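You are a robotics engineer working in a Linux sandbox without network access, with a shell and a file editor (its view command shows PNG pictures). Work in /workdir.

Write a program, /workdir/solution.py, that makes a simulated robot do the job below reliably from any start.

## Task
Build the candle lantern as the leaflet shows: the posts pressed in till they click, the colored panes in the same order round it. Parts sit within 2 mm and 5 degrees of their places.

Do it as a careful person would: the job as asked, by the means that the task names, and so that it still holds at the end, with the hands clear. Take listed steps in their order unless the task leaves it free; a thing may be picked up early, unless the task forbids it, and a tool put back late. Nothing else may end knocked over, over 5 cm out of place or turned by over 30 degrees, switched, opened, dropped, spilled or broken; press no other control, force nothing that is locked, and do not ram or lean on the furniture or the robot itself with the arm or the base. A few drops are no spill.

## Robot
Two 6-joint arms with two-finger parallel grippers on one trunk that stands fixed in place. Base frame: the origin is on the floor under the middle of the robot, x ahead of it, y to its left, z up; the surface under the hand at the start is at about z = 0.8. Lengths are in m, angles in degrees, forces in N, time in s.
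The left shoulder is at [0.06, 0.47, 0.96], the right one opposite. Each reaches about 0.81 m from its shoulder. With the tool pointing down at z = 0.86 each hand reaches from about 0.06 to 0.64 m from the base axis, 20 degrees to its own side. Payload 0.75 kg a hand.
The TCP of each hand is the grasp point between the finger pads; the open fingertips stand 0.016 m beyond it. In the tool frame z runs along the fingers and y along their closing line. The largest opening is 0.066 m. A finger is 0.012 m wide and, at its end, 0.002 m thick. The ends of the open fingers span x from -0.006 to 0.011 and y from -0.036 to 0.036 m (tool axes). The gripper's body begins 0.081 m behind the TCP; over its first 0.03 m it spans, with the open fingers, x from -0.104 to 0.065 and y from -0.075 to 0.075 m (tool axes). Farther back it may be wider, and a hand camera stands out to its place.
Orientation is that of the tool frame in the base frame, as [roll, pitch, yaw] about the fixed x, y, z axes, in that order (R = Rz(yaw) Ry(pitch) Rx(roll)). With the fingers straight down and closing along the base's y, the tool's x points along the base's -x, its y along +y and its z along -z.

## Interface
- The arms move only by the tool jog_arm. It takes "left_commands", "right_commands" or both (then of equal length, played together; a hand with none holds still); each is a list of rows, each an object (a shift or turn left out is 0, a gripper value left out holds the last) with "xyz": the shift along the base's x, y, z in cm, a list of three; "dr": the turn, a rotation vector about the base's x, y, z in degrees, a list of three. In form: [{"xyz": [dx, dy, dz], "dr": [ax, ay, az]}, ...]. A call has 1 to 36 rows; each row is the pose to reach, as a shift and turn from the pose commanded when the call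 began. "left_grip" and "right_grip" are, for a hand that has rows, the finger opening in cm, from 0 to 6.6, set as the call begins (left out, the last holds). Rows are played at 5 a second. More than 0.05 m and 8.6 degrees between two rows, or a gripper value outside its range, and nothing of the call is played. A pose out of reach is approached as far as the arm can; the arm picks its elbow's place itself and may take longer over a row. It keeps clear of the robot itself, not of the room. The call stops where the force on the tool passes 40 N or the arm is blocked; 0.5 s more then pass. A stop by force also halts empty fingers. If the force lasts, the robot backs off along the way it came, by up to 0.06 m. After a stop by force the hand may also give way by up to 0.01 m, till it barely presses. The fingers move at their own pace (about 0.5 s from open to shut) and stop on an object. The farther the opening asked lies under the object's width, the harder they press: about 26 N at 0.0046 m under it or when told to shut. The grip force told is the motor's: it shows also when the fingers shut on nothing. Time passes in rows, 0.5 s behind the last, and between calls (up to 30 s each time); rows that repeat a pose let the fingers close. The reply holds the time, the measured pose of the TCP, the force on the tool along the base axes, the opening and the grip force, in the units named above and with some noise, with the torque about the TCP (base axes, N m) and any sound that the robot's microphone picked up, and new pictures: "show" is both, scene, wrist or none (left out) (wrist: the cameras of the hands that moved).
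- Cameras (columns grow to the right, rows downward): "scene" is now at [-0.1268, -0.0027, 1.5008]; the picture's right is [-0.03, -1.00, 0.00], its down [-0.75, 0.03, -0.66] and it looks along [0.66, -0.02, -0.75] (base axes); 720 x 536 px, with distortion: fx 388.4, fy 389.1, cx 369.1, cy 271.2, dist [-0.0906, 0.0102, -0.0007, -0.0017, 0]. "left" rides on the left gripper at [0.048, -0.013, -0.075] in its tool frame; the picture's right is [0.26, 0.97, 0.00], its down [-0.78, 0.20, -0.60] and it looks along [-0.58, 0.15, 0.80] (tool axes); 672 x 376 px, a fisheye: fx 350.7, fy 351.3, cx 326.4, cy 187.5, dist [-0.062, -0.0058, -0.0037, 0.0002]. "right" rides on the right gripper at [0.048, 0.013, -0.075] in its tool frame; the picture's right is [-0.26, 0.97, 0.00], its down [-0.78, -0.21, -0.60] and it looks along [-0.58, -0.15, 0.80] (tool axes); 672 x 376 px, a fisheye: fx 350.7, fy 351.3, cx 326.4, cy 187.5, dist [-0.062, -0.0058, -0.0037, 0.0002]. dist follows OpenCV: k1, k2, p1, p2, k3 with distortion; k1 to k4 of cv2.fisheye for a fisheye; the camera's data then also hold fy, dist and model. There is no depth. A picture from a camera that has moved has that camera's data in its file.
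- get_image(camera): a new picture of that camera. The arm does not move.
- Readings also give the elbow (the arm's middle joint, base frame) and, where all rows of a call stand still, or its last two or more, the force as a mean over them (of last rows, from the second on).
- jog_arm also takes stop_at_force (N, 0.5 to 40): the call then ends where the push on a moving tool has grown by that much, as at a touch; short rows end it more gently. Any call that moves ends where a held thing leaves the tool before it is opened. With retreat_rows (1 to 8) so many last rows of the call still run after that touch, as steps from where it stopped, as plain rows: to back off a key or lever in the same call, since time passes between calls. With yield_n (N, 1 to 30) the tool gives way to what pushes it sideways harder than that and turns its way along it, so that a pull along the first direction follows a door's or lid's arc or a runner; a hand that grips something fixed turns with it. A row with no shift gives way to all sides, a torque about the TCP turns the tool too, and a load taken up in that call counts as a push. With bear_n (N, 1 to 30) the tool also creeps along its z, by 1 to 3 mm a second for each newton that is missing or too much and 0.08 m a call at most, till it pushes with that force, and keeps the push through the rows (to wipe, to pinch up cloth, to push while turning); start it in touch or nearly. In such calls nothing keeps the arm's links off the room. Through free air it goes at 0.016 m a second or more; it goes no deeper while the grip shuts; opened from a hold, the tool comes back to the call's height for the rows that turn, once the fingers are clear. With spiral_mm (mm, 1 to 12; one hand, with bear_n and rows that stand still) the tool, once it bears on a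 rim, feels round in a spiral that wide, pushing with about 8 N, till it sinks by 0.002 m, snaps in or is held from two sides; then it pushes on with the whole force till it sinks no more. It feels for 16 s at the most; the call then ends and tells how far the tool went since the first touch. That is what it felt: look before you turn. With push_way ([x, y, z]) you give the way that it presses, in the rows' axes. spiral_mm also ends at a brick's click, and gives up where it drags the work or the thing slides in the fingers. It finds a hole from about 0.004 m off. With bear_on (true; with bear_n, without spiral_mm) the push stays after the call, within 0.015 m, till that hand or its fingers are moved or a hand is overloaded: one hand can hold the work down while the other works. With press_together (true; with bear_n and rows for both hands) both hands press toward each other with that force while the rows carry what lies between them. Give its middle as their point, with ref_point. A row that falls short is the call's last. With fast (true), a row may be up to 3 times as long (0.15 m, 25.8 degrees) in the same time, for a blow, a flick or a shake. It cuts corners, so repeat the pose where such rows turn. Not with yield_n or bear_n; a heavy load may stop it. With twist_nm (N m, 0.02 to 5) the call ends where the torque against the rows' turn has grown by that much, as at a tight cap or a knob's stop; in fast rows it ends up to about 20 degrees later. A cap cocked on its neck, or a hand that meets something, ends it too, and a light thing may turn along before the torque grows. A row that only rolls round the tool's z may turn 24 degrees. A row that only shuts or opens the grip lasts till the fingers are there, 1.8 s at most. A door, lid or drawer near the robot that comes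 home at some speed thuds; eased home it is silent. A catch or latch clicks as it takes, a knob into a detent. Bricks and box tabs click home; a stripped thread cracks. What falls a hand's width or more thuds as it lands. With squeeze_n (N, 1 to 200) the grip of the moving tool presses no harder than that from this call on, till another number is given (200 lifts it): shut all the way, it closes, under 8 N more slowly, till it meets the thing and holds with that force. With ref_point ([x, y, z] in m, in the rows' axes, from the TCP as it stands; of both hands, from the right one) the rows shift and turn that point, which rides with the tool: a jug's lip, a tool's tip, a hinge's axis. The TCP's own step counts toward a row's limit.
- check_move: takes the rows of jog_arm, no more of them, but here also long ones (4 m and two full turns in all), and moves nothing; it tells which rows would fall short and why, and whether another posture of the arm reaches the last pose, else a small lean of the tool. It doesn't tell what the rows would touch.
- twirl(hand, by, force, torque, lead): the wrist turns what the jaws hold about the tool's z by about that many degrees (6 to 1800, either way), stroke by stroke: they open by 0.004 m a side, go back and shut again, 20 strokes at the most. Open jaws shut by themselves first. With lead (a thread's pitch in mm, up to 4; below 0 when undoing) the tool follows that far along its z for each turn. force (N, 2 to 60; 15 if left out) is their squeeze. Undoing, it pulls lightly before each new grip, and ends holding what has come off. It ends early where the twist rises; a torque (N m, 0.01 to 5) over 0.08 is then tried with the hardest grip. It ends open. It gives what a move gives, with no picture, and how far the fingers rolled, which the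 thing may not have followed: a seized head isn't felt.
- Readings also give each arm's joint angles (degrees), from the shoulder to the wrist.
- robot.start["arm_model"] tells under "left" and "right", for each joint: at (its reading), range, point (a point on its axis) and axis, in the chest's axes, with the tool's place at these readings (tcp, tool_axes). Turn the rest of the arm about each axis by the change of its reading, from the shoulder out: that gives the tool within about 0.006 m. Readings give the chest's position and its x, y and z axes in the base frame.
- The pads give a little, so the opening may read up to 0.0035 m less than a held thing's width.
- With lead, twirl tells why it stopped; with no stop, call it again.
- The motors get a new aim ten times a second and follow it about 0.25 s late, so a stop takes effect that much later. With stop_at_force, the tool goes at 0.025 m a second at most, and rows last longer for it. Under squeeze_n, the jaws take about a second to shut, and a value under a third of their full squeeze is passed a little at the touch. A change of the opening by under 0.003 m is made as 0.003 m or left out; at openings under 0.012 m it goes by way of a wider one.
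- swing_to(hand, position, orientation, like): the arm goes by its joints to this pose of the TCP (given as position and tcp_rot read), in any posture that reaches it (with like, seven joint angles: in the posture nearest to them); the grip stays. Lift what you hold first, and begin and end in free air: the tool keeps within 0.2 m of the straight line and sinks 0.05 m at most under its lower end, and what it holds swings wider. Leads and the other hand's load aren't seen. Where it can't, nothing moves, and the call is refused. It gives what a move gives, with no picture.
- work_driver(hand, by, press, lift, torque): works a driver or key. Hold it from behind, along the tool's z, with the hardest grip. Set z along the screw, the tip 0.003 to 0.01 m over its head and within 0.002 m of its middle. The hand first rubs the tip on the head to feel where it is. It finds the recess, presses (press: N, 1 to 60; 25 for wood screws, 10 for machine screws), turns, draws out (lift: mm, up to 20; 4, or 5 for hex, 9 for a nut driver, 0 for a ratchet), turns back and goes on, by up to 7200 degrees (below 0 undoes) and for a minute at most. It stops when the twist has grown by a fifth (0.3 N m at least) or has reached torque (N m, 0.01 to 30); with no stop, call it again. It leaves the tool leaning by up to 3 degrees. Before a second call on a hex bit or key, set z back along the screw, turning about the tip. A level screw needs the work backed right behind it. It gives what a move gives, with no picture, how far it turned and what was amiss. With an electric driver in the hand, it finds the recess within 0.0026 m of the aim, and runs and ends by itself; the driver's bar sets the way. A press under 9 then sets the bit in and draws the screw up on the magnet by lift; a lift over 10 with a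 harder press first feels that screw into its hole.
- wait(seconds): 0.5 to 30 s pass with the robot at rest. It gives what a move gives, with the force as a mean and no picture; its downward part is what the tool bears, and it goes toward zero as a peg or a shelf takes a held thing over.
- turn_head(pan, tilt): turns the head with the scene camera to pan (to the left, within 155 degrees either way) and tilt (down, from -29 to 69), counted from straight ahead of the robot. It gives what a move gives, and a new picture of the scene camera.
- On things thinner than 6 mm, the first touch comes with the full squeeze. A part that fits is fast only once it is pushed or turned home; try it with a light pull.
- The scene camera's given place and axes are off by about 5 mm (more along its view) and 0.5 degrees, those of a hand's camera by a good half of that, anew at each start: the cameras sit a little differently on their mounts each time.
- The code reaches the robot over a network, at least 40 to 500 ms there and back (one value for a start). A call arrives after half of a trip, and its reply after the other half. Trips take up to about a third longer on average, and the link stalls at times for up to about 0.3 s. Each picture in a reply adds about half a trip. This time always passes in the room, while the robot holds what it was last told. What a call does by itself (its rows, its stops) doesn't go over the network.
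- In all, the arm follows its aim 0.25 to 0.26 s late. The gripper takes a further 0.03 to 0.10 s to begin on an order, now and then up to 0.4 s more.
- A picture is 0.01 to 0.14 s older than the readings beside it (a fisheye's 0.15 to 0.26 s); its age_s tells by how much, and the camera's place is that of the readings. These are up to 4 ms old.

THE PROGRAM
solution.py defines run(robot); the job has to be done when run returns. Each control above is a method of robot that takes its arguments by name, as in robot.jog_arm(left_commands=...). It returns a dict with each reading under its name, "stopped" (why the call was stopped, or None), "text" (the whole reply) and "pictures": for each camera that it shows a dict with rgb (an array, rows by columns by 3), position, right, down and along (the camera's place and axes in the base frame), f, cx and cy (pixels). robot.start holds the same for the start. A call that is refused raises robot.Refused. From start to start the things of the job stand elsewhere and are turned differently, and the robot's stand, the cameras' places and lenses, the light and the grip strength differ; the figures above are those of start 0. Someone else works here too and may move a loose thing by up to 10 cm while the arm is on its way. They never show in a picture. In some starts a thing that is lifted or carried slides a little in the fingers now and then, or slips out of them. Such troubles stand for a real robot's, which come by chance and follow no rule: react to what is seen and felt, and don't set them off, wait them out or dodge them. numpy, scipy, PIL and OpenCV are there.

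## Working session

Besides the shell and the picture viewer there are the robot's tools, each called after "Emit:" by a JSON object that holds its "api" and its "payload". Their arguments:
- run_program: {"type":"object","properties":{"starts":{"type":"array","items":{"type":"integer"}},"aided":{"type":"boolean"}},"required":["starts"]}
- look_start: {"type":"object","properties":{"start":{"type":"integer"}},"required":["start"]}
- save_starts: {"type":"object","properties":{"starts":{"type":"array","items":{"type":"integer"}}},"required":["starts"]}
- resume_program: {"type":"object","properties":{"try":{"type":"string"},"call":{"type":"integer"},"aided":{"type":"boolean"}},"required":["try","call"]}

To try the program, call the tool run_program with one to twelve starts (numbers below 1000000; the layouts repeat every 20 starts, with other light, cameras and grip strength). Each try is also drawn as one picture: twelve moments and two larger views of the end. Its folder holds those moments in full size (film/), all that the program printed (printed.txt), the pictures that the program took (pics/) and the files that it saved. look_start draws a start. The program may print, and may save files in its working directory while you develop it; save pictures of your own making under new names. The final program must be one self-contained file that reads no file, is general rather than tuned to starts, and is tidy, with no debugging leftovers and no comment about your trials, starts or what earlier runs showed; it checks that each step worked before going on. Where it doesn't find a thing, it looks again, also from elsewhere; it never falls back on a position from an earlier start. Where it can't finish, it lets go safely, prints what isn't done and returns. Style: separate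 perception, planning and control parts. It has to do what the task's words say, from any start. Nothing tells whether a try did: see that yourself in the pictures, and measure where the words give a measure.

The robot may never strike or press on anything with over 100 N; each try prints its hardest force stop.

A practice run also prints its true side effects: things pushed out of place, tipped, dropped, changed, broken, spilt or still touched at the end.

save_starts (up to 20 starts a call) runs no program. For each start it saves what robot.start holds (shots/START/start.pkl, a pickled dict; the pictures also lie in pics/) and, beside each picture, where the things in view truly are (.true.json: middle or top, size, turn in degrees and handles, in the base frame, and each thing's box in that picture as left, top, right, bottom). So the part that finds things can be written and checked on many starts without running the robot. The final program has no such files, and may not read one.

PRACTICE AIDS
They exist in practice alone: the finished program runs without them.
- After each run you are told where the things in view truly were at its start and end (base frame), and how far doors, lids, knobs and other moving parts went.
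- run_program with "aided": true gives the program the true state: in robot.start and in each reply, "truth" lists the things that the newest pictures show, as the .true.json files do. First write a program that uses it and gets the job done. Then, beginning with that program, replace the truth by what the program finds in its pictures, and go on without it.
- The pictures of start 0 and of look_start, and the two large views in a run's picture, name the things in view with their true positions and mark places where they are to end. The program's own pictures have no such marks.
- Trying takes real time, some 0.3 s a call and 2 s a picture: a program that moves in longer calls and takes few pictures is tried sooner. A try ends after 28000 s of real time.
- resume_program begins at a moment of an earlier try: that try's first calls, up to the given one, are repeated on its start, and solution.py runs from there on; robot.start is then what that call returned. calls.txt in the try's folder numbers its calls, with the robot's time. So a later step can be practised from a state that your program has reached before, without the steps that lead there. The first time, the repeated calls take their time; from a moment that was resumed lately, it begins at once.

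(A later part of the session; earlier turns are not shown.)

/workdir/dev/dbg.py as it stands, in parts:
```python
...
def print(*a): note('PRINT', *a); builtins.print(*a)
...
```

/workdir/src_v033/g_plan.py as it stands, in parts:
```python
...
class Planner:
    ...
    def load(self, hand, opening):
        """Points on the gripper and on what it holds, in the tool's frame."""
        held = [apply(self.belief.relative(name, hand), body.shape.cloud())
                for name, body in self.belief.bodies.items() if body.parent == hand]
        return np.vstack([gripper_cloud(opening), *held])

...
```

```bash
cd /workdir; python3 - <<'E'
exec(open('/workdir/dev/lib.py').read()); exec(open('dev/truth.py').read())
rows=[]
for n in range(20):
    T=json.load(open(f'shots/{n}/pics/000_scene.true.json'))['things']
    g=lambda name:[t for t in T if t['name']==name]
    import os
    run=sorted(glob.glob(f'runs/*_start{n}')+glob.glob(f'runs/*_start{n+20}')+glob.glob(f'runs/*_start{n+40}')+glob.glob(f'runs/*_start{n+60}'))
    f=lambda name:' '.join('%4.0f %4.0f %4.0f'%(t['centre'][0]*1e3,t['centre'][1]*1e3,t['yaw']) for t in g(name)[:1]) or '   -    -    -'
    c=g('votive candle')
    print('%2d'%n,'leaf',f('leaflet')[:9],'|postb',f('post board'),'|paneb',f('pane board'),'|pl',f('lantern plinth'),'|top',f('lantern top'),'|cand',f('votive candle')[:9],c and (c[0]['centre'][2],c[0]['tilt']), [t['name'][0] for t in sorted([t for t in T if t['name'].endswith(' pane')],key=lambda t:t['centre'][0])])
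E
```

```text
 0 leaf    -    - |postb  382  311  -92 |paneb  368 -259  -91 |pl  378   16  165 |top  332 -189 -172 |cand  390  340 (0.832, 0) ['y', 'b', 'g', 'p']
 1 leaf  658 -140 |postb  418  433  -87 |paneb  440 -148  -89 |pl  459  122    3 |top  426  -46 -163 |cand  468  259 (0.828, 16) ['y', 'b', 'g', 'p']
 2 leaf    -    - |postb  380  260  -90 |paneb  368 -325  -95 |pl  344    0 -109 |top  374 -243  -95 |cand  478   86 (0.829, 19) ['y', 'b', 'g', 'p']
 3 leaf    -    - |postb  378  347  -88 |paneb  378 -231  -93 |pl  369   91   -1 |top  336 -107   99 |cand  380  504 (0.832, 0) ['y', 'b', 'g', 'p']
 4 leaf  608 -190 |postb  369  391  -91 |paneb  381 -205  -89 |pl  345   80 -114 |top  323 -105  135 |cand  369  306 (0.832, 0) ['y', 'b', 'g', 'p']
 5 leaf  608 -240 |postb  357  344  -89 |paneb  369 -276  -95 |pl  325   28  176 |top  398 -142   87 |cand  291  442 (0.832, 0) ['y', 'b', 'g', 'p']
 6 leaf    -    - |postb    -    -    - |paneb  480 -351  -93 |pl  465  -51 -168 |top  506 -252  -64 |cand  413  131 (0.832, 0) ['y', 'b', 'g', 'p']
 7 leaf  708 -340 |postb    -    -    - |paneb  471 -379  -88 |pl  455  -69   14 |top  468 -297  -88 |cand  396  137 (0.832, 0) ['y', 'b', 'g', 'p']
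 8 leaf  596 -143 |postb  371  432  -93 |paneb  366 -183  -92 |pl  382   96  109 |top  369 -101  -92 |cand  313  435 (0.832, 0) ['y', 'b', 'g', 'p']
 9 leaf  658 -290 |postb    -    -    - |paneb  414 -360  -90 |pl  412  -11  107 |top  443 -221  167 |cand  448  425 (0.829, 18) ['y', 'b', 'g', 'p']
10 leaf    -    - |postb    -    -    - |paneb    -    -    - |pl  491   28  167 |top  526 -169 -104 |cand  645  410 (0.831, 4) ['y', 'b', 'g', 'p']
11 leaf    -    - |postb  380  222  -90 |paneb  381 -328  -93 |pl  355  -42 -101 |top  306 -250   93 |cand  314  208 (0.832, 0) ['y', 'b', 'g', 'p']
12 leaf    -    - |postb  378  360  -91 |paneb  380 -214  -93 |pl  346   75  -56 |top  306 -144   79 |cand  523  437 (0.819, 93) ['y', 'b', 'g', 'p']
13 leaf  708 -240 |postb    -    -    - |paneb  472 -275  -87 |pl  435   -5  -20 |top  504 -197   15 |cand  481  228 (0.832, 0) ['y', 'b', 'g', 'p']
14 leaf  708 -340 |postb    -    -    - |paneb  480 -370  -90 |pl  443  -63  122 |top  400 -237    5 |cand  469  328 (0.832, 0) ['y', 'b', 'g', 'p']
15 leaf    -    - |postb  399  379  -90 |paneb  417 -226  -93 |pl  424   91  -33 |top  459  -97 -107 |cand  379  397 (0.832, 0) ['y', 'b', 'g', 'p']
16 leaf  658 -190 |postb  404  349  -88 |paneb  432 -236  -90 |pl  419   62 -102 |top  357 -169   97 |cand  409  299 (0.832, 0) ['y', 'b', 'g', 'p']
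17 leaf    -    - |postb  480  360  -90 |paneb  483 -194  -89 |pl  498   87  -24 |top  434 -117   39 |cand  364  262 (0.829, 18) ['y', 'b', 'g', 'p']
18 leaf  608 -140 |postb  378  382  -89 |paneb  361 -184  -88 |pl  352  118 -155 |top  396 -111 -107 |cand  281  250 (0.832, 0) ['y', 'b', 'g', 'p']
19 leaf    -    - |postb  520  371  -90 |paneb    -    -    - |pl  527   84  -27 |top  542  -90   -6 |cand  453  225 (0.832, 0) ['y', 'b', 'g', 'p']
```

```bash
cd /workdir && ls && wc -l src/*.py && cat dev/final.py dev/mk.sh
```

```text
__pycache__
dev
final_v029.py
pics
runs
shots
solution.py
src
src_v021
src_v022
src_v025
src_v027
src_v028
src_v029
src_v031
src_v032
src_v033
start0
tmp
   375 src/a_geometry.py
    80 src/b_picture.py
   363 src/c_belief.py
   181 src/d_survey.py
   477 src/g_plan.py
   233 src/m_arm.py
   498 src/p_job.py
  2207 total
"""concatenates src into the tidy solution.py, without the development calls"""
import glob, re, sys, py_compile
text = ''.join(open(f).read() for f in sorted(glob.glob('/workdir/src/[a-y]_*.py')))
lines = [l for l in text.split('\n') if not re.match(r'\s*(note\(|status\(|self\.score = score)', l)]
out = '\n'.join(lines).rstrip('\n') + '\n'
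assert not re.search(r'\b(note|status|fmt|true_offset)\(', out)
path = sys.argv[1] if len(sys.argv) > 1 else '/workdir/solution.py'
open(path, 'w').write(out)
py_compile.compile(path, doraise=True)
print(len(lines), 'lines; longest', max(map(len, lines)), '; over 120:', sum(len(l) > 120 for l in lines))
#!/bin/bash
cd /workdir; cat src/[a-y]_*.py dev/truth.py dev/dbg.py "$@" > solution.py; python3 -m py_compile solution.py && echo built
```

```bash
cd /workdir && cat src/a_geometry.py src/b_picture.py
```

```text
"""Builds the candle lantern: candle, four posts, four panes, top.

Lengths are in metres and angles in radians unless a name says otherwise. A pose is a 4 x 4 matrix.
The file has five parts: geometry, perception, planning, control and the job itself.
"""
import itertools
from dataclasses import dataclass, replace
from typing import NamedTuple

import cv2
import numpy as np
from scipy.spatial import ConvexHull
from scipy.spatial.transform import Rotation

# ======================================================================================
# Geometry: poses, the arms and the parts
# ======================================================================================

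MM, DEG = 0.001, np.pi / 180
HANDS = ("left", "right")
OTHER = dict(zip(HANDS, HANDS[::-1]))
X, Y, Z = np.eye(3)
CORNERS = ((1, 1), (-1, 1), (-1, -1), (1, -1))
TABLE, MAT_TOP, PLINTH_TOP = 0.8, 0.808, 0.818
MAT_HALF, PLINTH_HALF = np.array([102.5, 160]) * MM, 62 * MM


def unit(v):
    return v / (np.linalg.norm(v, axis=-1, keepdims=True) + 1e-12)


def wrap(angle, period=2 * np.pi):
    return (angle + period / 2) % period - period / 2


def shift(x=0.0, y=0.0, z=0.0):
    pose = np.eye(4)
    pose[:3, 3] = x, y, z
    return pose


def turn(vector):
    pose = np.eye(4)
    pose[:3, :3] = cv2.Rodrigues(np.asarray(vector, float))[0]
    return pose


def posed(rotation, place):
    pose = shift(*place)
    pose[:3, :3] = rotation[:3, :3]
    return pose


def inverse(pose):
    return posed(pose[:3, :3].T, -pose[:3, :3].T @ pose[:3, 3])


def apply(pose, points):
    return np.asarray(points) @ pose[:3, :3].T + pose[:3, 3]


def nudge(step):
    """The pose of a six-vector: a shift, then a rotation vector."""
    return posed(turn(step[3:]), step[:3])


def step_of(pose):
    return np.r_[pose[:3, 3], Rotation.from_matrix(pose[:3, :3]).as_rotvec()]


def raised(pose, height):
    return shift(z=height) @ pose


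def level(x, y, z, yaw):
    return posed(turn(Z * yaw), (x, y, z))


def yaw_of(pose):
    return np.arctan2(pose[1, 0], pose[0, 0])


def lean_of(pose):
    return np.arccos(np.clip(pose[2, 2], -1, 1))


def turned(pose, full, step):
    """The pose turned about the vertical, every so many degrees."""
    return [turn(Z * yaw * DEG) @ pose for yaw in range(0, full, step)]


def between(start, end, share):
    step = step_of(end @ inverse(start))[3:]
    return posed(turn(step * share) @ start, start[:3, 3] + share * (end - start)[:3, 3])


def gap_between(first, second):
    """Distance and angle between two poses."""
    step = step_of(inverse(first) @ second)
    return np.linalg.norm(step[:3]), np.linalg.norm(step[3:])


def within(frame, half, place):
    return bool(np.all(np.abs(apply(inverse(frame), place)[:2]) <= half))


def spread(across, up, tilt, yaw):
    """Standard deviations of a pose, from millimetres and degrees."""
    return np.array([across * MM, across * MM, up * MM, tilt * DEG, tilt * DEG, yaw * DEG])


class Linkage:
    """Kinematics of one arm. Joints: shoulder pan, shoulder lift, elbow, and three of the wrist."""

    UPPER, OFFSET, FORE, HAND = 0.3, 0.06, 0.3, 0.2
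    LOW = np.array([-165, -95, 22, -165, 12, -166]) * DEG
    HIGH = np.array([165, 67, 150, 165, 120, 166]) * DEG
    ROOMY = np.array([10, 5, 28, 90, 8, 25]) * DEG

    def __init__(self, hand):
        side = 1 if hand == "left" else -1
        self.shoulder = np.array([0.06, 0.47 * side, 0.96])
        self.axes = np.array([-side * Z, Y, Y, -side * Z, Y, -side * Z])
        self.links = [shift(*self.shoulder), shift(), shift(self.OFFSET, 0, self.UPPER),
                      shift(z=self.FORE), shift(), shift()]
        self.sense = -side

    def frames(self, joints):
        """The frame behind each joint, and the tool's frame last."""
        pose, frames = np.eye(4), []
        for link, axis, angle in zip(self.links, self.axes, joints):
            pose = pose @ link @ turn(axis * angle)
            frames.append(pose)
        return frames + [pose @ shift(z=self.HAND)]

    def tool(self, joints):
        return self.frames(joints)[-1]

    def jacobian(self, joints, point):
        """How a point that rides with the tool shifts and turns with each joint."""
        frames = np.array(self.frames(joints)[:6])
        axes = np.einsum("nij,nj->ni", frames[:, :3, :3], self.axes)
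        return np.c_[np.cross(axes, point - frames[:, :3, 3]), axes].T

    def solve(self, poses):
        """Joint angles for tool poses, elbow up. Out of reach, the elbow comes out below its limit."""
        wrist = poses[..., :3, 3] - self.HAND * poses[..., :3, 2] - self.shoulder
        x, y, z = np.moveaxis(wrist, -1, 0)
        upper, bend = np.hypot(self.UPPER, self.OFFSET), np.arctan2(self.OFFSET, self.UPPER)
        cosine = (np.sum(wrist ** 2, -1) - upper ** 2 - self.FORE ** 2) / (2 * upper * self.FORE)
        pan, elbow = np.arctan2(y, x), np.arccos(np.clip(cosine, -1, 1))
        upper_pitch = (np.arctan2(np.hypot(x, y), z)
                       - np.arctan2(self.FORE * np.sin(elbow), upper + self.FORE * np.cos(elbow)))
        pitch = upper_pitch + elbow
        along = np.stack([np.sin(pitch) * np.cos(pan), np.sin(pitch) * np.sin(pan), np.cos(pitch)], -1)
        across = np.stack([-np.sin(pan), np.cos(pan), 0 * pan], -1)
        rest = np.stack([np.cross(across, along), across, along], -2) @ poses[..., :3, :3]
        return np.stack([self.sense * pan, upper_pitch - bend, elbow + bend,
                         self.sense * np.arctan2(rest[..., 1, 2], rest[..., 0, 2]),
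                         np.arccos(np.clip(rest[..., 2, 2], -1, 1)),
                         self.sense * np.arctan2(rest[..., 2, 1], -rest[..., 2, 0])], -1)

    def strain(self, poses, spare=0.0):
        """A cost that grows toward the joints' limits; infinite without the spare share of room to them."""
        joints = self.solve(poses)
        room = np.minimum(joints - self.LOW, self.HIGH - joints) / self.ROOMY
        return np.where(room.min(-1) > spare, 2 * np.sum(np.maximum(1 - room, 0) ** 2, -1), np.inf)


class Solid(NamedTuple):
    """A box, or with an axis the cylinder inside it."""
    low: np.ndarray
    high: np.ndarray
    axis: int
    colour: str

    def corners(self):
        if self.axis is None:
            return np.array(list(itertools.product(*zip(self.low, self.high))))
        angle, (u, v, w) = np.arange(0, 360, 30)[:, None] * DEG, np.eye(3)[[self.axis - 2, self.axis - 1, self.axis]]
        ring = np.cos(angle) * u + np.sin(angle) * v
        return (self.low + self.high) / 2 + np.vstack([ring - w, ring + w]) * (self.high - self.low) / 2


class Shape:
    """The edges by which a part is recognised and the solids that hide things, given in millimetres."""

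    def __init__(self, colour=None):
        self.colour, self.edges, self.solids, self.ends = colour, [], [], []

    @staticmethod
    def sampled(start, end):
        start, end = np.array(start, float), np.array(end, float)
        count = max(2, int(np.linalg.norm(end - start) - 1))
        along = (np.arange(count)[:, None] + 1) / (count + 1)
        return np.c_[(start + along * (end - start)) * MM, np.tile(unit(end - start), (count, 1))]

    def line(self, start, end):
        self.edges.append(self.sampled(start, end))

    def rectangle(self, x, y, z, half_x, half_y):
        corners = [(x + i * half_x, y + j * half_y, z) for i, j in CORNERS]
        for k in range(4):
            self.line(corners[k - 1], corners[k])

    def circle(self, centre, radius, axis=2):
        u, v = np.eye(3)[[axis - 2, axis - 1]]
        angle = np.linspace(0, 2 * np.pi, int(2 * np.pi * radius), endpoint=False)[:, None]
        self.edges.append(np.c_[(centre + radius * (np.cos(angle) * u + np.sin(angle) * v)) * MM,
                                np.cos(angle) * v - np.sin(angle) * u])

    def solid(self, low, high, axis=None, colour=None):
        self.solids.append(Solid(np.array(low) * MM, np.array(high) * MM, axis, colour or self.colour))

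    def box(self, half_x, half_y, bottom, top):
        self.solid((-half_x, -half_y, bottom), (half_x, half_y, top))
        for z in (bottom, top):
            self.rectangle(0, 0, z, half_x, half_y)
        for i, j in CORNERS:
            self.line((i * half_x, j * half_y, bottom), (i * half_x, j * half_y, top))

    def mark_end(self, radius, heights, step):
        """Points round one end of a part that has like ends: first the pale one, then the gilt one."""
        self.ends.append(np.array([pose[:3, 3] for height in heights
                                   for pose in turned(shift(radius * MM, 0, height * MM), 360, step)]))

    def joined(self, other, pose):
        """This shape with another that is fixed to it, square and upright."""
        shape = Shape(self.colour)
        shape.edges = self.edges + [np.c_[apply(pose, edge[:, :3]), edge[:, 3:] @ pose[:3, :3].T] for edge in other.edges]
        shape.solids = self.solids + [Solid(*np.sort(apply(pose, [solid.low, solid.high]), axis=0), solid.axis, solid.colour)
                                      for solid in other.solids]
        return shape

    def outline(self, eye):
        """Edge points a millimetre apart with their directions, the flanks of the cylinders included."""
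        edges = list(self.edges)
        for low, high, axis, _ in self.solids:
            if axis is not None:
                way, centre, radius = np.eye(3)[axis], (low + high) / 2, (high - low)[axis - 1] / 2
                out = (eye - centre) * (1 - way)
                cosine = min(1.0, radius / np.linalg.norm(out))
                half = way * (high - low) / 2
                for side in (-1, 1):
                    flank = centre + radius * (cosine * unit(out) + side * np.sqrt(1 - cosine ** 2)
                                               * np.cross(way, unit(out)))
                    edges.append(self.sampled((flank - half) / MM, (flank + half) / MM))
        edges = np.vstack(edges)
        return edges[:, :3], edges[:, 3:]

    def cloud(self):
        """A thinned set of points on the part."""
        return self.outline(np.ones(3))[0][::7]

    def distance(self, points):
        """How near the points come to the solids; negative inside them."""
        low, high = np.array([solid[:2] for solid in self.solids]).transpose(1, 0, 2)
        points = points[np.all((points > low.min(0) - 0.04) & (points < high.max(0) + 0.04), axis=1), None]
        gaps = np.maximum(low - points, points - high)
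        return np.min(np.linalg.norm(gaps.clip(0), axis=2) + gaps.max(2).clip(max=0), initial=0.04)

    def hides(self, points, eye, margin):
        """Which points lie behind the solids, grown by the margin, as seen from the eye."""
        rays = eye - points + 1e-9
        hidden = np.zeros(len(points), bool)
        for low, high, axis, _ in self.solids:
            near, far = np.sort([(low - margin - points) / rays, (high + margin - points) / rays], axis=0)
            enter, leave = np.maximum(near.max(1), 0), np.minimum(far.min(1), 1)
            if axis is not None:
                across = 1 - np.eye(3)[axis]
                start, way = (points - (low + high) / 2) * across, rays * across
                nearest = np.clip(-np.sum(start * way, 1) / np.sum(way * way, 1), enter, leave)
                gap = np.linalg.norm(start + nearest[:, None] * way, axis=1)
                leave = np.where(gap < (high - low)[axis - 1] / 2 + margin, leave, -1)
            hidden |= leave > enter
        return hidden


def plinth_shape():
    """Origin: the middle of the upper face."""
    shape = Shape("walnut")
    shape.box(62, 62, -18, 0)
    shape.circle((0, 0, 0), 20.85)
    for i, j in CORNERS:
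        shape.rectangle(48 * i, 48 * j, 0, 4.85, 4.85)
    return shape


def post_shape():
    """Origin: the middle of the shoulder above the tenon."""
    shape = Shape("walnut")
    shape.solid((-4, -4, 0), (4, 4, 100))
    shape.solid((-3, -3, 100), (3, 3, 107), axis=2)
    shape.box(4.5, 4.5, -10, 0)
    shape.mark_end(3, (-3, -5, -7), 90)
    shape.mark_end(2, (103, 105, 107), 90)
    for i, j in CORNERS:
        shape.solid(*np.sort([(2.05 * i, 2.05 * j, 0), (8 * i, 8 * j, 100)], axis=0))
        for x, y in ((8 * i, 2.05 * j), (2.05 * i, 8 * j), (8 * i, 8 * j)):
            shape.line((x, y, 0), (x, y, 100))
        for z in (0, 100):
            shape.line((8 * i, 2.05 * j, z), (8 * i, 8 * j, z))
            shape.line((2.05 * i, 8 * j, z), (8 * i, 8 * j, z))
    return shape


def pane_shape():
    """Origin: the middle of the lower edge; x runs along it."""
    shape = Shape()
    shape.box(43, 1.5, 0, 98)
    return shape


def top_shape():
    """Origin: the middle of the underside; the handle lies along x."""
    shape = Shape("walnut")
    for z in (0, 8):
        shape.rectangle(0, 0, z, 62, 62)
        shape.rectangle(0, 0, z, 36, 36)
    for low, high in (((36, -62), (62, 62)), ((-62, -62), (-36, 62)), ((-62, 36), (62, 62)), ((-62, -62), (62, -36))):
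        shape.solid((*low, 0), (*high, 8))
    for i, j in CORNERS:
        shape.circle((48 * i, 48 * j, 8), 3.8)
    shape.solid((-25, -7, 43), (25, 7, 57), axis=0, colour="white")
    for side in (-1, 1):
        shape.circle((25 * side, 0, 50), 7, axis=0)
        shape.solid(*np.sort([(25 * side, -2, 47), (50 * side, 2, 52)], axis=0), colour="gold")
        shape.solid(*np.sort([(45 * side, -2, 8), (50 * side, 2, 47)], axis=0), colour="gold")
    return shape


def candle_shape():
    """Origin: the middle of the underside."""
    shape = Shape("white")
    shape.solid((-20, -20, 0), (20, 20, 22), axis=2, colour="gold")
    shape.solid((-19, -19, 22), (19, 19, 47), axis=2)
    shape.mark_end(19, (31, 36, 41), 20)
    shape.mark_end(20, (6, 11, 16), 20)
    for z, radius in ((0, 20), (22, 19), (48.3, 17.5)):
        shape.circle((0, 0, z), radius)
    return shape


def mat_shape():
    """The mat under a rack. Origin: the middle of the upper face; its long sides lie along y."""
    shape = Shape("mat")
    shape.box(*MAT_HALF / MM, -8, 0)
    return shape


def clutter_shape():
    """The room behind the mats that other tools and the leaflet take up. Origin: midway between the mats."""
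    shape = Shape()
    shape.solid((145, -60, -50), (450, 800, 70))
    for front, top in ((115, 70), (145, 160), (180, 260)):
        shape.solid((front, -500, -50), (450, -60, top))
    return shape


def gripper_shape(margin):
    """The gripper's body and the wrist behind it, in the tool's frame."""
    shape = Shape()
    for low, high in (((-104, -75, -140), (65, 75, -81)), ((-60, -60, -260), (60, 60, -140))):
        shape.solid(np.array(low) - margin, np.array(high) + margin)
    return shape


PLINTH, POST, PANE, TOP, CANDLE = plinth_shape(), post_shape(), pane_shape(), top_shape(), candle_shape()
MAT, CLUTTER, GRIPPER, GRIPPER_ROOM = mat_shape(), clutter_shape(), gripper_shape(0), gripper_shape(25)
MATS = ("post mat", "pane mat")

# Poses on a level surface: a post on its tenon, and parts on their sides with their middles over the origin.
POST_STANDING, POST_LYING = shift(z=10 * MM), shift(-50 * MM, 0, 8 * MM) @ turn(Y * 90 * DEG)
CANDLE_LYING = shift(-24 * MM, 0, 20 * MM) @ turn(Y * 90 * DEG)
PANE_LYING = shift(-49 * MM, 0, 1.5 * MM) @ turn(Y * 90 * DEG) @ turn(Z * 90 * DEG)


# ======================================================================================
# Perception: pictures, and the belief about arms and parts that is fitted to their edges
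# ======================================================================================

class Picture:
    """One camera picture with its lens, and the edges in it."""

    DIRECTIONS = 8

    def __init__(self, data):
        self.rgb = data["rgb"].astype(np.float32)
        self.size = np.array(self.rgb.shape[1::-1])
        self.focal, self.centre = np.array([data["f"], data["fy"]]), np.array([data["cx"], data["cy"]])
        self.distortion, self.fisheye = np.array(data["dist"]), data["model"] == "fisheye"
        axes = np.array([data["right"], data["down"], data["along"]]).T
        self.pose = posed(Rotation.from_matrix(axes).as_matrix(), data["position"])
        self.gaps = None

    def project(self, points):
        """Pixels of points that are given in the camera's frame."""
        xy, z, k = points[..., :2], points[..., 2:], self.distortion
        if self.fisheye:
            radius = np.linalg.norm(xy, axis=-1, keepdims=True) + 1e-12
            angle = np.minimum(np.arctan2(radius, z), 1.35)
            return xy / radius * angle * np.polyval([*k[::-1], 1], angle ** 2) * self.focal + self.centre
        xy = np.clip(xy / np.maximum(z, 0.01), -1.6, 1.6)
        square = np.sum(xy ** 2, axis=-1, keepdims=True)
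        slant = np.array([k[3], k[2]])
        bent = xy * (np.polyval([k[4], k[1], k[0], 1], square) + 2 * (xy @ slant)[..., None]) + square * slant
        return bent * self.focal + self.centre

    def project_edges(self, points, directions):
        """Pixels of edge points, and the edges' normals there."""
        pixels = self.project(points)
        along = unit(self.project(points + 1e-4 * directions) - pixels)
        return pixels, along[..., ::-1] * (-1, 1)

    def sample(self, pixels):
        grid = pixels.astype(np.float32).reshape(len(pixels), -1, 2)
        values = cv2.remap(self.rgb, grid, None, cv2.INTER_CUBIC, borderMode=cv2.BORDER_REPLICATE)
        return values.reshape(*pixels.shape[:-1], 3)

    def shows(self, pixels):
        inside = np.all((pixels > 4) & (pixels < self.size - 5), axis=-1)
        return inside & (np.linalg.norm(pixels - self.centre, axis=-1) < (335 if self.fisheye else np.inf))

    def edge_gaps(self, pixels, normals):
        """How far each pixel is from an edge that runs the same way."""
        if self.gaps is None:
            smooth = cv2.GaussianBlur(np.log(self.rgb + 20), None, 1.0)
            across, down = (cv2.Sobel(smooth, cv2.CV_32F, *order) / 8 for order in ((1, 0), (0, 1)))
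            edges = cv2.Canny((across * 1000).astype(np.int16), (down * 1000).astype(np.int16), 18, 32,
                              L2gradient=True) > 0
            angle = np.arctan2(2 * np.sum(across * down, 2), np.sum(across ** 2 - down ** 2, 2)) / 2
            sector = np.pi / self.DIRECTIONS
            self.gaps = np.array([cv2.distanceTransform(
                np.uint8(~(edges & (np.abs(wrap(angle - k * sector, np.pi)) < sector))), cv2.DIST_L2, 3)
                for k in range(self.DIRECTIONS)])
        column, row = np.moveaxis(np.clip(np.rint(pixels), 0, self.size - 1).astype(int), -1, 0)
        way = np.rint(np.arctan2(normals[..., 1], normals[..., 0]) / np.pi * self.DIRECTIONS).astype(int)
        return self.gaps[way % self.DIRECTIONS, row, column]

    def find_edges(self, pixels, normals, reach):
        """For each pixel, the offset along its normal to the most likely edge, and that edge's weight."""
        offsets = np.arange(-reach - 1.5, reach + 1.6, 0.25)
        line = pixels[:, None] + offsets[:, None] * normals[:, None]
        along = normals[:, None, ::-1] * (1, -1)
        profile = sum(self.sample(line + k * along) for k in (-1.2, 0, 1.2)) / 3
        slope = np.linalg.norm(profile[:, 6:] - profile[:, :-6], axis=2)
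        offsets = offsets[3:-3]
        contrast = slope / (profile[:, 3:-3].mean(2) + 20)
        peaks = np.zeros(slope.shape, bool)
        peaks[:, 1:-1] = (slope[:, 1:-1] >= slope[:, :-2]) & (slope[:, 1:-1] > slope[:, 2:])
        merit = peaks * np.minimum(contrast, 0.3) * np.exp(-(offsets / reach) ** 2)
        rows, best = np.arange(len(pixels)), np.clip(merit.argmax(1), 1, len(offsets) - 2)
        before, peak, after = (slope[rows, best + k] for k in (-1, 0, 1))
        fine = np.clip((before - after) / (before - 2 * peak + after - 1e-9) / 2, -1, 1) * 0.25
        return offsets[best] + fine, peaks[rows, best] * np.clip((contrast[rows, best] - 0.04) / 0.12, 0, 1)
```

```bash
cd /workdir && cat src/c_belief.py
```

```text
def finger_shape(side, hand):
    """The blade's outline at the tip; the finger on the camera's side shows other edges than its mate."""
    mirror = 1 if hand == "left" else -1
    near = (((8.5, -1.75, 14.4), (17.8, -22.9, -33)), ((7.8, -0.1, 14.5), (-0.4, 0.2, 15)),
            ((-1.2, 0.1, 15.2), (-17.6, -4.5, -29.9)))
    far = (((8.4, 1.2, 14.9), (17.2, 21.1, -29.6)), ((-1.8, 0.1, 13.5), (-16.7, 4.3, -27.6)))
    shape = Shape()
    for ends in (near if side == -mirror else far):
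        shape.line(*np.array(ends) * (1, mirror, 1))
    return shape


FINGER_HULLS = [ConvexHull(MM * np.array(corners)) for corners in (
    [(8.5, 0, 15), (8.5, 2, 15), (-1.5, 0, 15), (18, 22, -31), (18, 3, -31), (-17, 4, -29),
     (-29, 8, -65), (23, 28, -60), (-29, 40, -65), (21, 4, -60)],
    [(18 + 11.5 * np.cos(a), y, -52 + 11.5 * np.sin(a)) for a in np.arange(0, 6.2, 0.5) for y in (4, 25)])]


def behind_finger(points, eye, margin):
    """Which points a finger hides; points and eye are in the frame of the finger on the side of +y."""
    hidden = np.zeros(len(points), bool)
    for hull in FINGER_HULLS:
        normals, levels = hull.equations[:, :3], hull.equations[:, 3] - margin
        rate = (eye - points) @ normals.T + 1e-12
        crossing = -(points @ normals.T + levels) / rate
        hidden |= np.where(rate < 0, crossing, 0).max(1).clip(0) < np.where(rate > 0, crossing, 1).min(1).clip(max=1)
    return hidden


@dataclass
class Body:
    shape: Shape
    pose: np.ndarray
    parent: str = None
    slack: np.ndarray = None  # how far it may have slid unnoticed
    fast: bool = False        # it is one piece with its parent


@dataclass
class Sighting:
    """How well a part's edges matched a picture."""
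    points: int = 0
    match: float = 0.0

    def __bool__(self):
        return self.points >= 12 and self.match > 0.5

    @property
    def clear(self):
        """It is beyond doubt."""
        return bool(self) and self.match > 0.66

    @property
    def evidence(self):
        """The edge points that matched, less those that did not."""
        return self.points * (2 * self.match - 1)

    @property
    def missing(self):
        """It would have shown if it were there."""
        return self.points >= 25 and not self


class Belief:
    """A Kalman filter over the arms' joint offsets, the cameras' mounts and the poses of the parts.

    A part's pose is relative to its parent: the room, a hand, or the part that it is fixed to.
    """

    OFFSET_SPREAD = np.array([0.8, 0.5, 0.5, 2.5, 1.6, 2.5]) * DEG
    MOUNT_SPREAD = spread(1.8, 1.8, 0.3, 0.3)
    PLAY_SPREAD = spread(0.4, 0.4, 0.15, 0.15)
    GRIP_SLACK = np.array([3 * MM, 0.3 * MM, 4 * MM, 0.5 * DEG, 4 * DEG, 0.5 * DEG])
    TABLE_SLACK, GUESS_SPREAD = spread(6, 0, 0, 4), spread(9, 3, 5, 11)

    def __init__(self, mounts):
        self.mounts = mounts
        self.linkages = {hand: Linkage(hand) for hand in HANDS}
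        self.joints, self.openings, self.newly_read = {}, {}, True
        self.bodies, self.blocks = {}, {}
        self.mean, self.covariance = np.zeros(0), np.zeros((0, 0))
        self.random = np.random.default_rng(0)
        for hand in HANDS:
            self.restart((hand, "offsets"), self.OFFSET_SPREAD)
            self.restart((hand, "mount"), self.MOUNT_SPREAD)
            self.restart((hand, "play"), self.PLAY_SPREAD)

    def restart(self, key, deviations):
        if key not in self.blocks:
            self.blocks[key] = slice(len(self.mean), len(self.mean) + 6)
            self.mean, self.covariance = np.pad(self.mean, (0, 6)), np.pad(self.covariance, (0, 6))
        block = self.blocks[key]
        self.mean[block] = self.covariance[block] = self.covariance[:, block] = 0
        self.covariance[block, block] = np.diag(deviations ** 2)

    def doubt(self, key, deviations):
        self.covariance[self.blocks[key], self.blocks[key]] += np.diag(deviations ** 2)

    def doubt_together(self, names, deviations):
        """Adds an error that the poses of these parts share."""
        for first, second in itertools.product(names, names):
            self.covariance[self.blocks[first], self.blocks[second]] += np.diag(deviations ** 2)

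    def place(self, name, shape, pose, deviations, parent=None):
        """Starts afresh with a part at this pose in the room."""
        slack = self.GRIP_SLACK if parent in HANDS else None if parent else self.TABLE_SLACK
        self.bodies[name] = Body(shape, inverse(self.pose(parent)) @ pose, parent, slack, fast=not deviations.any())
        self.restart(name, deviations)

    def children(self, parent):
        return [name for name, body in self.bodies.items() if body.parent == parent]

    def pieces(self, name):
        """A part and those that are fast to it."""
        return [name] + [child for child in self.children(name) if self.bodies[child].fast]

    def compound(self, name):
        shape = self.bodies[name].shape
        for piece in self.pieces(name)[1:]:
            shape = shape.joined(self.bodies[piece].shape, self.bodies[piece].pose)
        return shape

    def middle(self, name):
        return apply(self.pose(name), self.compound(name).cloud().mean(0))

    def offsets(self, hand):
        return self.mean[self.blocks[hand, "offsets"]]

    def pose(self, name, state=None):
        """The pose in the room of a part, a hand's tool, a finger (hand, side) or a camera (hand, "mount")."""
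        state = self.mean if state is None else state
        if name is None:
            return np.eye(4)
        if name in HANDS:
            tool = self.linkages[name].tool(self.joints[name] + state[self.blocks[name, "offsets"]])
            return tool @ nudge(state[self.blocks[name, "play"]])
        if name in self.bodies:
            body = self.bodies[name]
            pivot = shift() if body.parent in HANDS else shift(*body.pose[:3, 3])
            return self.pose(body.parent, state) @ pivot @ nudge(state[self.blocks[name]]) @ inverse(pivot) @ body.pose
        hand, which = name
        if which == "mount":
            mount, step = self.mounts[hand], state[self.blocks[name]]
            return self.pose(hand, state) @ posed(turn(step[3:]) @ mount, mount[:3, 3] + step[:3])
        return self.pose(hand, state) @ shift(y=which * self.openings[hand] / 2)

    def relative(self, name, frame, state=None):
        return inverse(self.pose(frame, state)) @ self.pose(name, state)

    def chain(self, name):
        """The blocks of the state on which a pose depends."""
        if name is None:
            return set()
        if name in HANDS:
            return {(name, "offsets"), (name, "play")}
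        if name in self.bodies:
            return {name} | self.chain(self.bodies[name].parent)
        return ({name} & set(self.blocks)) | self.chain(name[0])

    def linearised(self, name, frame, state):
        """A relative pose and its derivative by the state."""
        pose = self.relative(name, frame, state)
        slopes = np.zeros((6, len(state)))
        for key in self.chain(name) ^ self.chain(frame):
            for k in range(self.blocks[key].start, self.blocks[key].stop):
                varied = state.copy()
                varied[k] += 1e-6
                change = (inverse(pose) @ self.relative(name, frame, varied) - np.eye(4)) / 1e-6
                slopes[:, k] = *change[:3, 3], change[2, 1], change[0, 2], change[1, 0]
        return pose, slopes

    def uncertainty(self, name, frame):
        slopes = self.linearised(name, frame, self.mean)[1]
        return slopes @ self.covariance @ slopes.T + 1e-12 * np.eye(6)

    def correct(self, name, frame, pose, information, gradient):
        """Takes in a measured relative pose, given as a quadratic cost about that pose."""
        state = self.mean
        for _ in range(3):
            predicted, slopes = self.linearised(name, frame, state)
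            shared = self.covariance @ slopes.T
            gain = shared @ np.linalg.inv(np.eye(6) + information @ slopes @ shared)
            miss = step_of(inverse(pose) @ predicted) + slopes @ (self.mean - state)
            state = self.mean - gain @ (gradient + information @ miss)
        self.mean = state
        self.covariance = self.covariance - gain @ information @ shared.T
        self.covariance = (self.covariance + self.covariance.T) / 2

    def observe(self, hand, picture, names):
        """Fits the named parts to a hand's picture, one after the other, and tells how well each was seen."""
        for each in HANDS * self.newly_read:
            self.restart((each, "play"), self.PLAY_SPREAD)
        self.newly_read = False
        if self.openings[hand] > 40 * MM:
            for side in (-1, 1):
                self.track(hand, picture, (hand, side), finger_shape(side, hand))
        return {name: self.track(hand, picture, name, self.compound(name)) for name in names}

    def recognise(self, hand, picture, name, poses):
        """Believes a loose part to rest in one of these poses if that matches better. Tells whether one did."""
        camera, shape = (hand, "mount"), self.bodies[name].shape
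        believed = self.fitted(picture, camera, name, shape).sighting
        if believed.match > 0.8:
            return False
        fits = []
        for pose in poses:
            axes = np.kron(np.eye(2), pose[:3, :3])
            prior = inverse(self.pose(camera)) @ pose, axes.T * self.GUESS_SPREAD ** 2 @ axes
            fits += [fit for fit in [self.fitted(picture, camera, name, shape, prior)] if fit.sighting.clear]
        best = max(fits, key=lambda fit: fit.sighting.evidence, default=None)
        if best is None or best.sighting.evidence < believed.evidence + 8:
            return False
        self.place(name, shape, self.pose(camera) @ best.pose, self.GUESS_SPREAD / 2)
        return True

    def tell_ends(self, hand, picture, name):
        """Whether a part shows a pale and a gilt end. If they are the other way round, it is believed so."""
        camera, shape, paleness = (hand, "mount"), self.bodies[name].shape, []
        pose = self.relative(name, camera)
        for points in shape.ends:
            points = apply(pose, points[~shape.hides(points, inverse(pose)[:3, 3], -1.6 * MM)])
            points = points[self.unhidden(name, camera, points)]
            if len(points) > 2:
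                red, _, blue = picture.sample(picture.project(points)).T + 8
                paleness.append(np.percentile(blue / red, 25))
        note('ends', np.round(paleness, 2))
        if len(paleness) < 2 or np.ptp(paleness) < 0.08:
            return False
        if paleness[1] > paleness[0]:
            flip = shift(*sum(points.mean(0) for points in shape.ends)) @ turn(X * np.pi)
            self.place(name, shape, self.pose(name) @ flip, spread(3, 1.5, 2, 2))
        return True

    def unhidden(self, name, camera, points):
        """Which points of a part, given in the camera's frame, neither a hand nor another part hides."""
        clear = np.ones(len(points), bool)
        if name in self.bodies:
            points = points - 0.5 * MM * unit(points)
            for hand, side in itertools.product(HANDS, (-1, 1)):
                view = np.diag([1, side, 1, 1]) @ self.relative(camera, (hand, side))
                margin = 0.0 if self.bodies[name].parent == hand == camera[0] else 1.2 * MM
                clear &= ~behind_finger(apply(view, points), view[:3, 3], margin)
            view = self.relative(camera, OTHER[camera[0]])
            clear &= ~GRIPPER.hides(apply(view, points), view[:3, 3], 0)
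            for other in self.bodies.keys() - {*self.pieces(name), *MATS}:
                view = self.relative(camera, other)
                margin = 0.0 if self.bodies[name].parent == other else 0.8 * MM
                clear &= ~self.bodies[other].shape.hides(apply(view, points), view[:3, 3], margin)
        return clear

    def visible_edges(self, picture, camera, name, shape, pose):
        """Evenly spaced edge points of a part at this pose before the camera that can be told apart."""
        eye = inverse(pose)[:3, 3]
        points, directions = shape.outline(eye)
        pixels = picture.project(apply(pose, points))
        lengths = np.linalg.norm(picture.project(apply(pose, points + MM * directions)) - pixels, axis=1)
        keep = (np.diff(np.cumsum(lengths) // 4.5, prepend=0) > 0) & picture.shows(pixels)
        points, directions = points[keep], directions[keep]
        keep = ~shape.hides(points, eye, -0.1 * MM) & self.unhidden(name, camera, apply(pose, points))
        points, directions = points[keep], directions[keep]
        pixels, normals = picture.project_edges(apply(pose, points), directions @ pose[:3, :3].T)
        apart = pixels[None] - pixels[:, None]
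        across = np.abs(np.sum(apart * normals[:, None], 2))
        crowded = np.any((np.linalg.norm(apart, axis=2) < 4.2) & (across > 0.5) & (across < 3)
                         & (np.abs(normals @ normals.T) > 0.97), axis=1)
        aside = 0.3 * MM * unit(np.cross(directions, points - eye))
        inner = np.all([shape.hides(2 * points - eye + side * aside, eye, 0) for side in (-1, 1)], axis=0)
        return points[~(crowded & inner)], directions[~(crowded & inner)]

    def fitted(self, picture, camera, name, shape, prior=None):
        """The fit of a part near a pose before the camera (pose, covariance), by default near the believed one."""
        pose, covariance = prior or (self.relative(name, camera), self.uncertainty(name, camera))
        fit = EdgeFit(picture, pose, covariance, lambda pose: self.visible_edges(picture, camera, name, shape, pose))
        fit.run(self.random)
        return fit

    def track(self, hand, picture, name, shape):
        """Fits one part. If it matches clearly better where it may have slid to, that place is taken."""
        camera = (hand, "mount")
        fit = self.fitted(picture, camera, name, shape)
        if name in self.bodies and self.bodies[name].slack is not None and fit.sighting.match < 0.93:
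            covariance = self.covariance.copy()
            self.doubt(name, self.bodies[name].slack)
            moved = self.fitted(picture, camera, name, shape)
            telling = moved.sighting.points >= 45 or self.bodies[name].parent == hand
            if telling and moved.sighting and moved.sighting.match > fit.sighting.match + 0.06:
                fit = moved
            else:
                self.covariance = covariance
        if fit.sighting:
            self.correct(name, camera, fit.pose, fit.information, fit.gradient)
        return fit.sighting


class EdgeFit:
    """Finds the pose of one part before a camera, near a predicted one, at which its edges lie on the picture's."""

    EDGE_NOISE, INDEPENDENT_POINTS = 0.4, 40

    def __init__(self, picture, predicted, covariance, edges_at):
        self.picture, self.predicted, self.covariance, self.edges_at = picture, predicted, covariance, edges_at
        self.pose, self.sighting = predicted, Sighting()
        self.information = self.gradient = self.points = self.directions = None

    def pixels(self):
        return self.picture.project_edges(apply(self.pose, self.points), self.directions @ self.pose[:3, :3].T)

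    def slopes(self):
        """How each edge pixel moves with a step of the pose."""
        def at(step):
            return self.picture.project(apply(self.pose @ nudge(step), self.points))
        return np.stack([at(step) - at(0 * step) for step in 1e-6 * np.eye(6)], axis=-1) / 1e-6

    def search(self, random):
        """Tries many poses within the uncertainty and narrows in on the best."""
        root = np.linalg.cholesky(self.covariance)
        slopes = self.slopes().reshape(-1, 6) @ root
        stiffness = slopes.T @ slopes / len(self.points)
        blur = np.sqrt(np.trace(stiffness))
        if blur < 1.5:
            return
        some = random.permutation(len(self.points))[:70]
        points, normals = self.points[some], self.pixels()[1][some]
        draws = 1.2 * random.standard_normal((int(np.clip(400 * blur, 1000, 9000)), 6))
        for tolerance in [t for t in (10, 6, 4) if t < blur] + [2.5, 2]:
            steps = draws @ root.T
            moved = np.einsum("kij,nj->kni", Rotation.from_rotvec(steps[:, 3:]).as_matrix(), points) + steps[:, None, :3]
            pixels = self.picture.project(apply(self.predicted, moved))
            hits = np.maximum(0, 1 - (self.picture.edge_gaps(pixels, normals[None]) / tolerance) ** 2)
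            score = np.where(self.picture.shows(pixels), hits, 0.4).mean(1) - 0.004 * np.sum(draws ** 2, 1)
            best = np.argsort(-score)[:40]
            self.pose = self.predicted @ nudge(steps[best[0]])
            scatter = np.linalg.inv(stiffness / (0.3 * tolerance) ** 2 + 4 * np.eye(6))
            draws = np.repeat(draws[best], 40, 0) + random.multivariate_normal(np.zeros(6), scatter, 1600)

    def refine(self, reach):
        pixels, normals = self.pixels()
        offsets, weights = self.picture.find_edges(pixels, normals, reach)
        slopes = np.einsum("ni,nik->nk", normals, self.slopes())
        prior = np.linalg.inv(self.covariance)
        strayed = step_of(inverse(self.predicted) @ self.pose)
        scale = min(1, self.INDEPENDENT_POINTS / (weights.sum() + 1e-9)) / self.EDGE_NOISE ** 2
        step = np.zeros(6)
        for _ in range(8):
            trust = scale * weights / (1 + ((slopes @ step - offsets) / (reach / 4)) ** 2)
            self.information = slopes.T * trust @ slopes
            step = np.linalg.solve(self.information + prior, slopes.T @ (trust * offsets) - prior @ strayed)
        misses = slopes @ step - offsets
        self.pose, self.gradient = self.pose @ nudge(step), slopes.T @ (trust * misses)
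        self.sighting = Sighting(len(pixels), float(np.mean((np.abs(misses) < 1) & (weights > 0.1))))

    def run(self, random):
        for reach in (None, 4, 2.5, 2):
            self.points, self.directions = self.edges_at(self.pose)
            if len(self.points) < 12:
                self.sighting = Sighting(len(self.points))
                return
            if reach is None:
                self.search(random)
            else:
                self.refine(reach)
```

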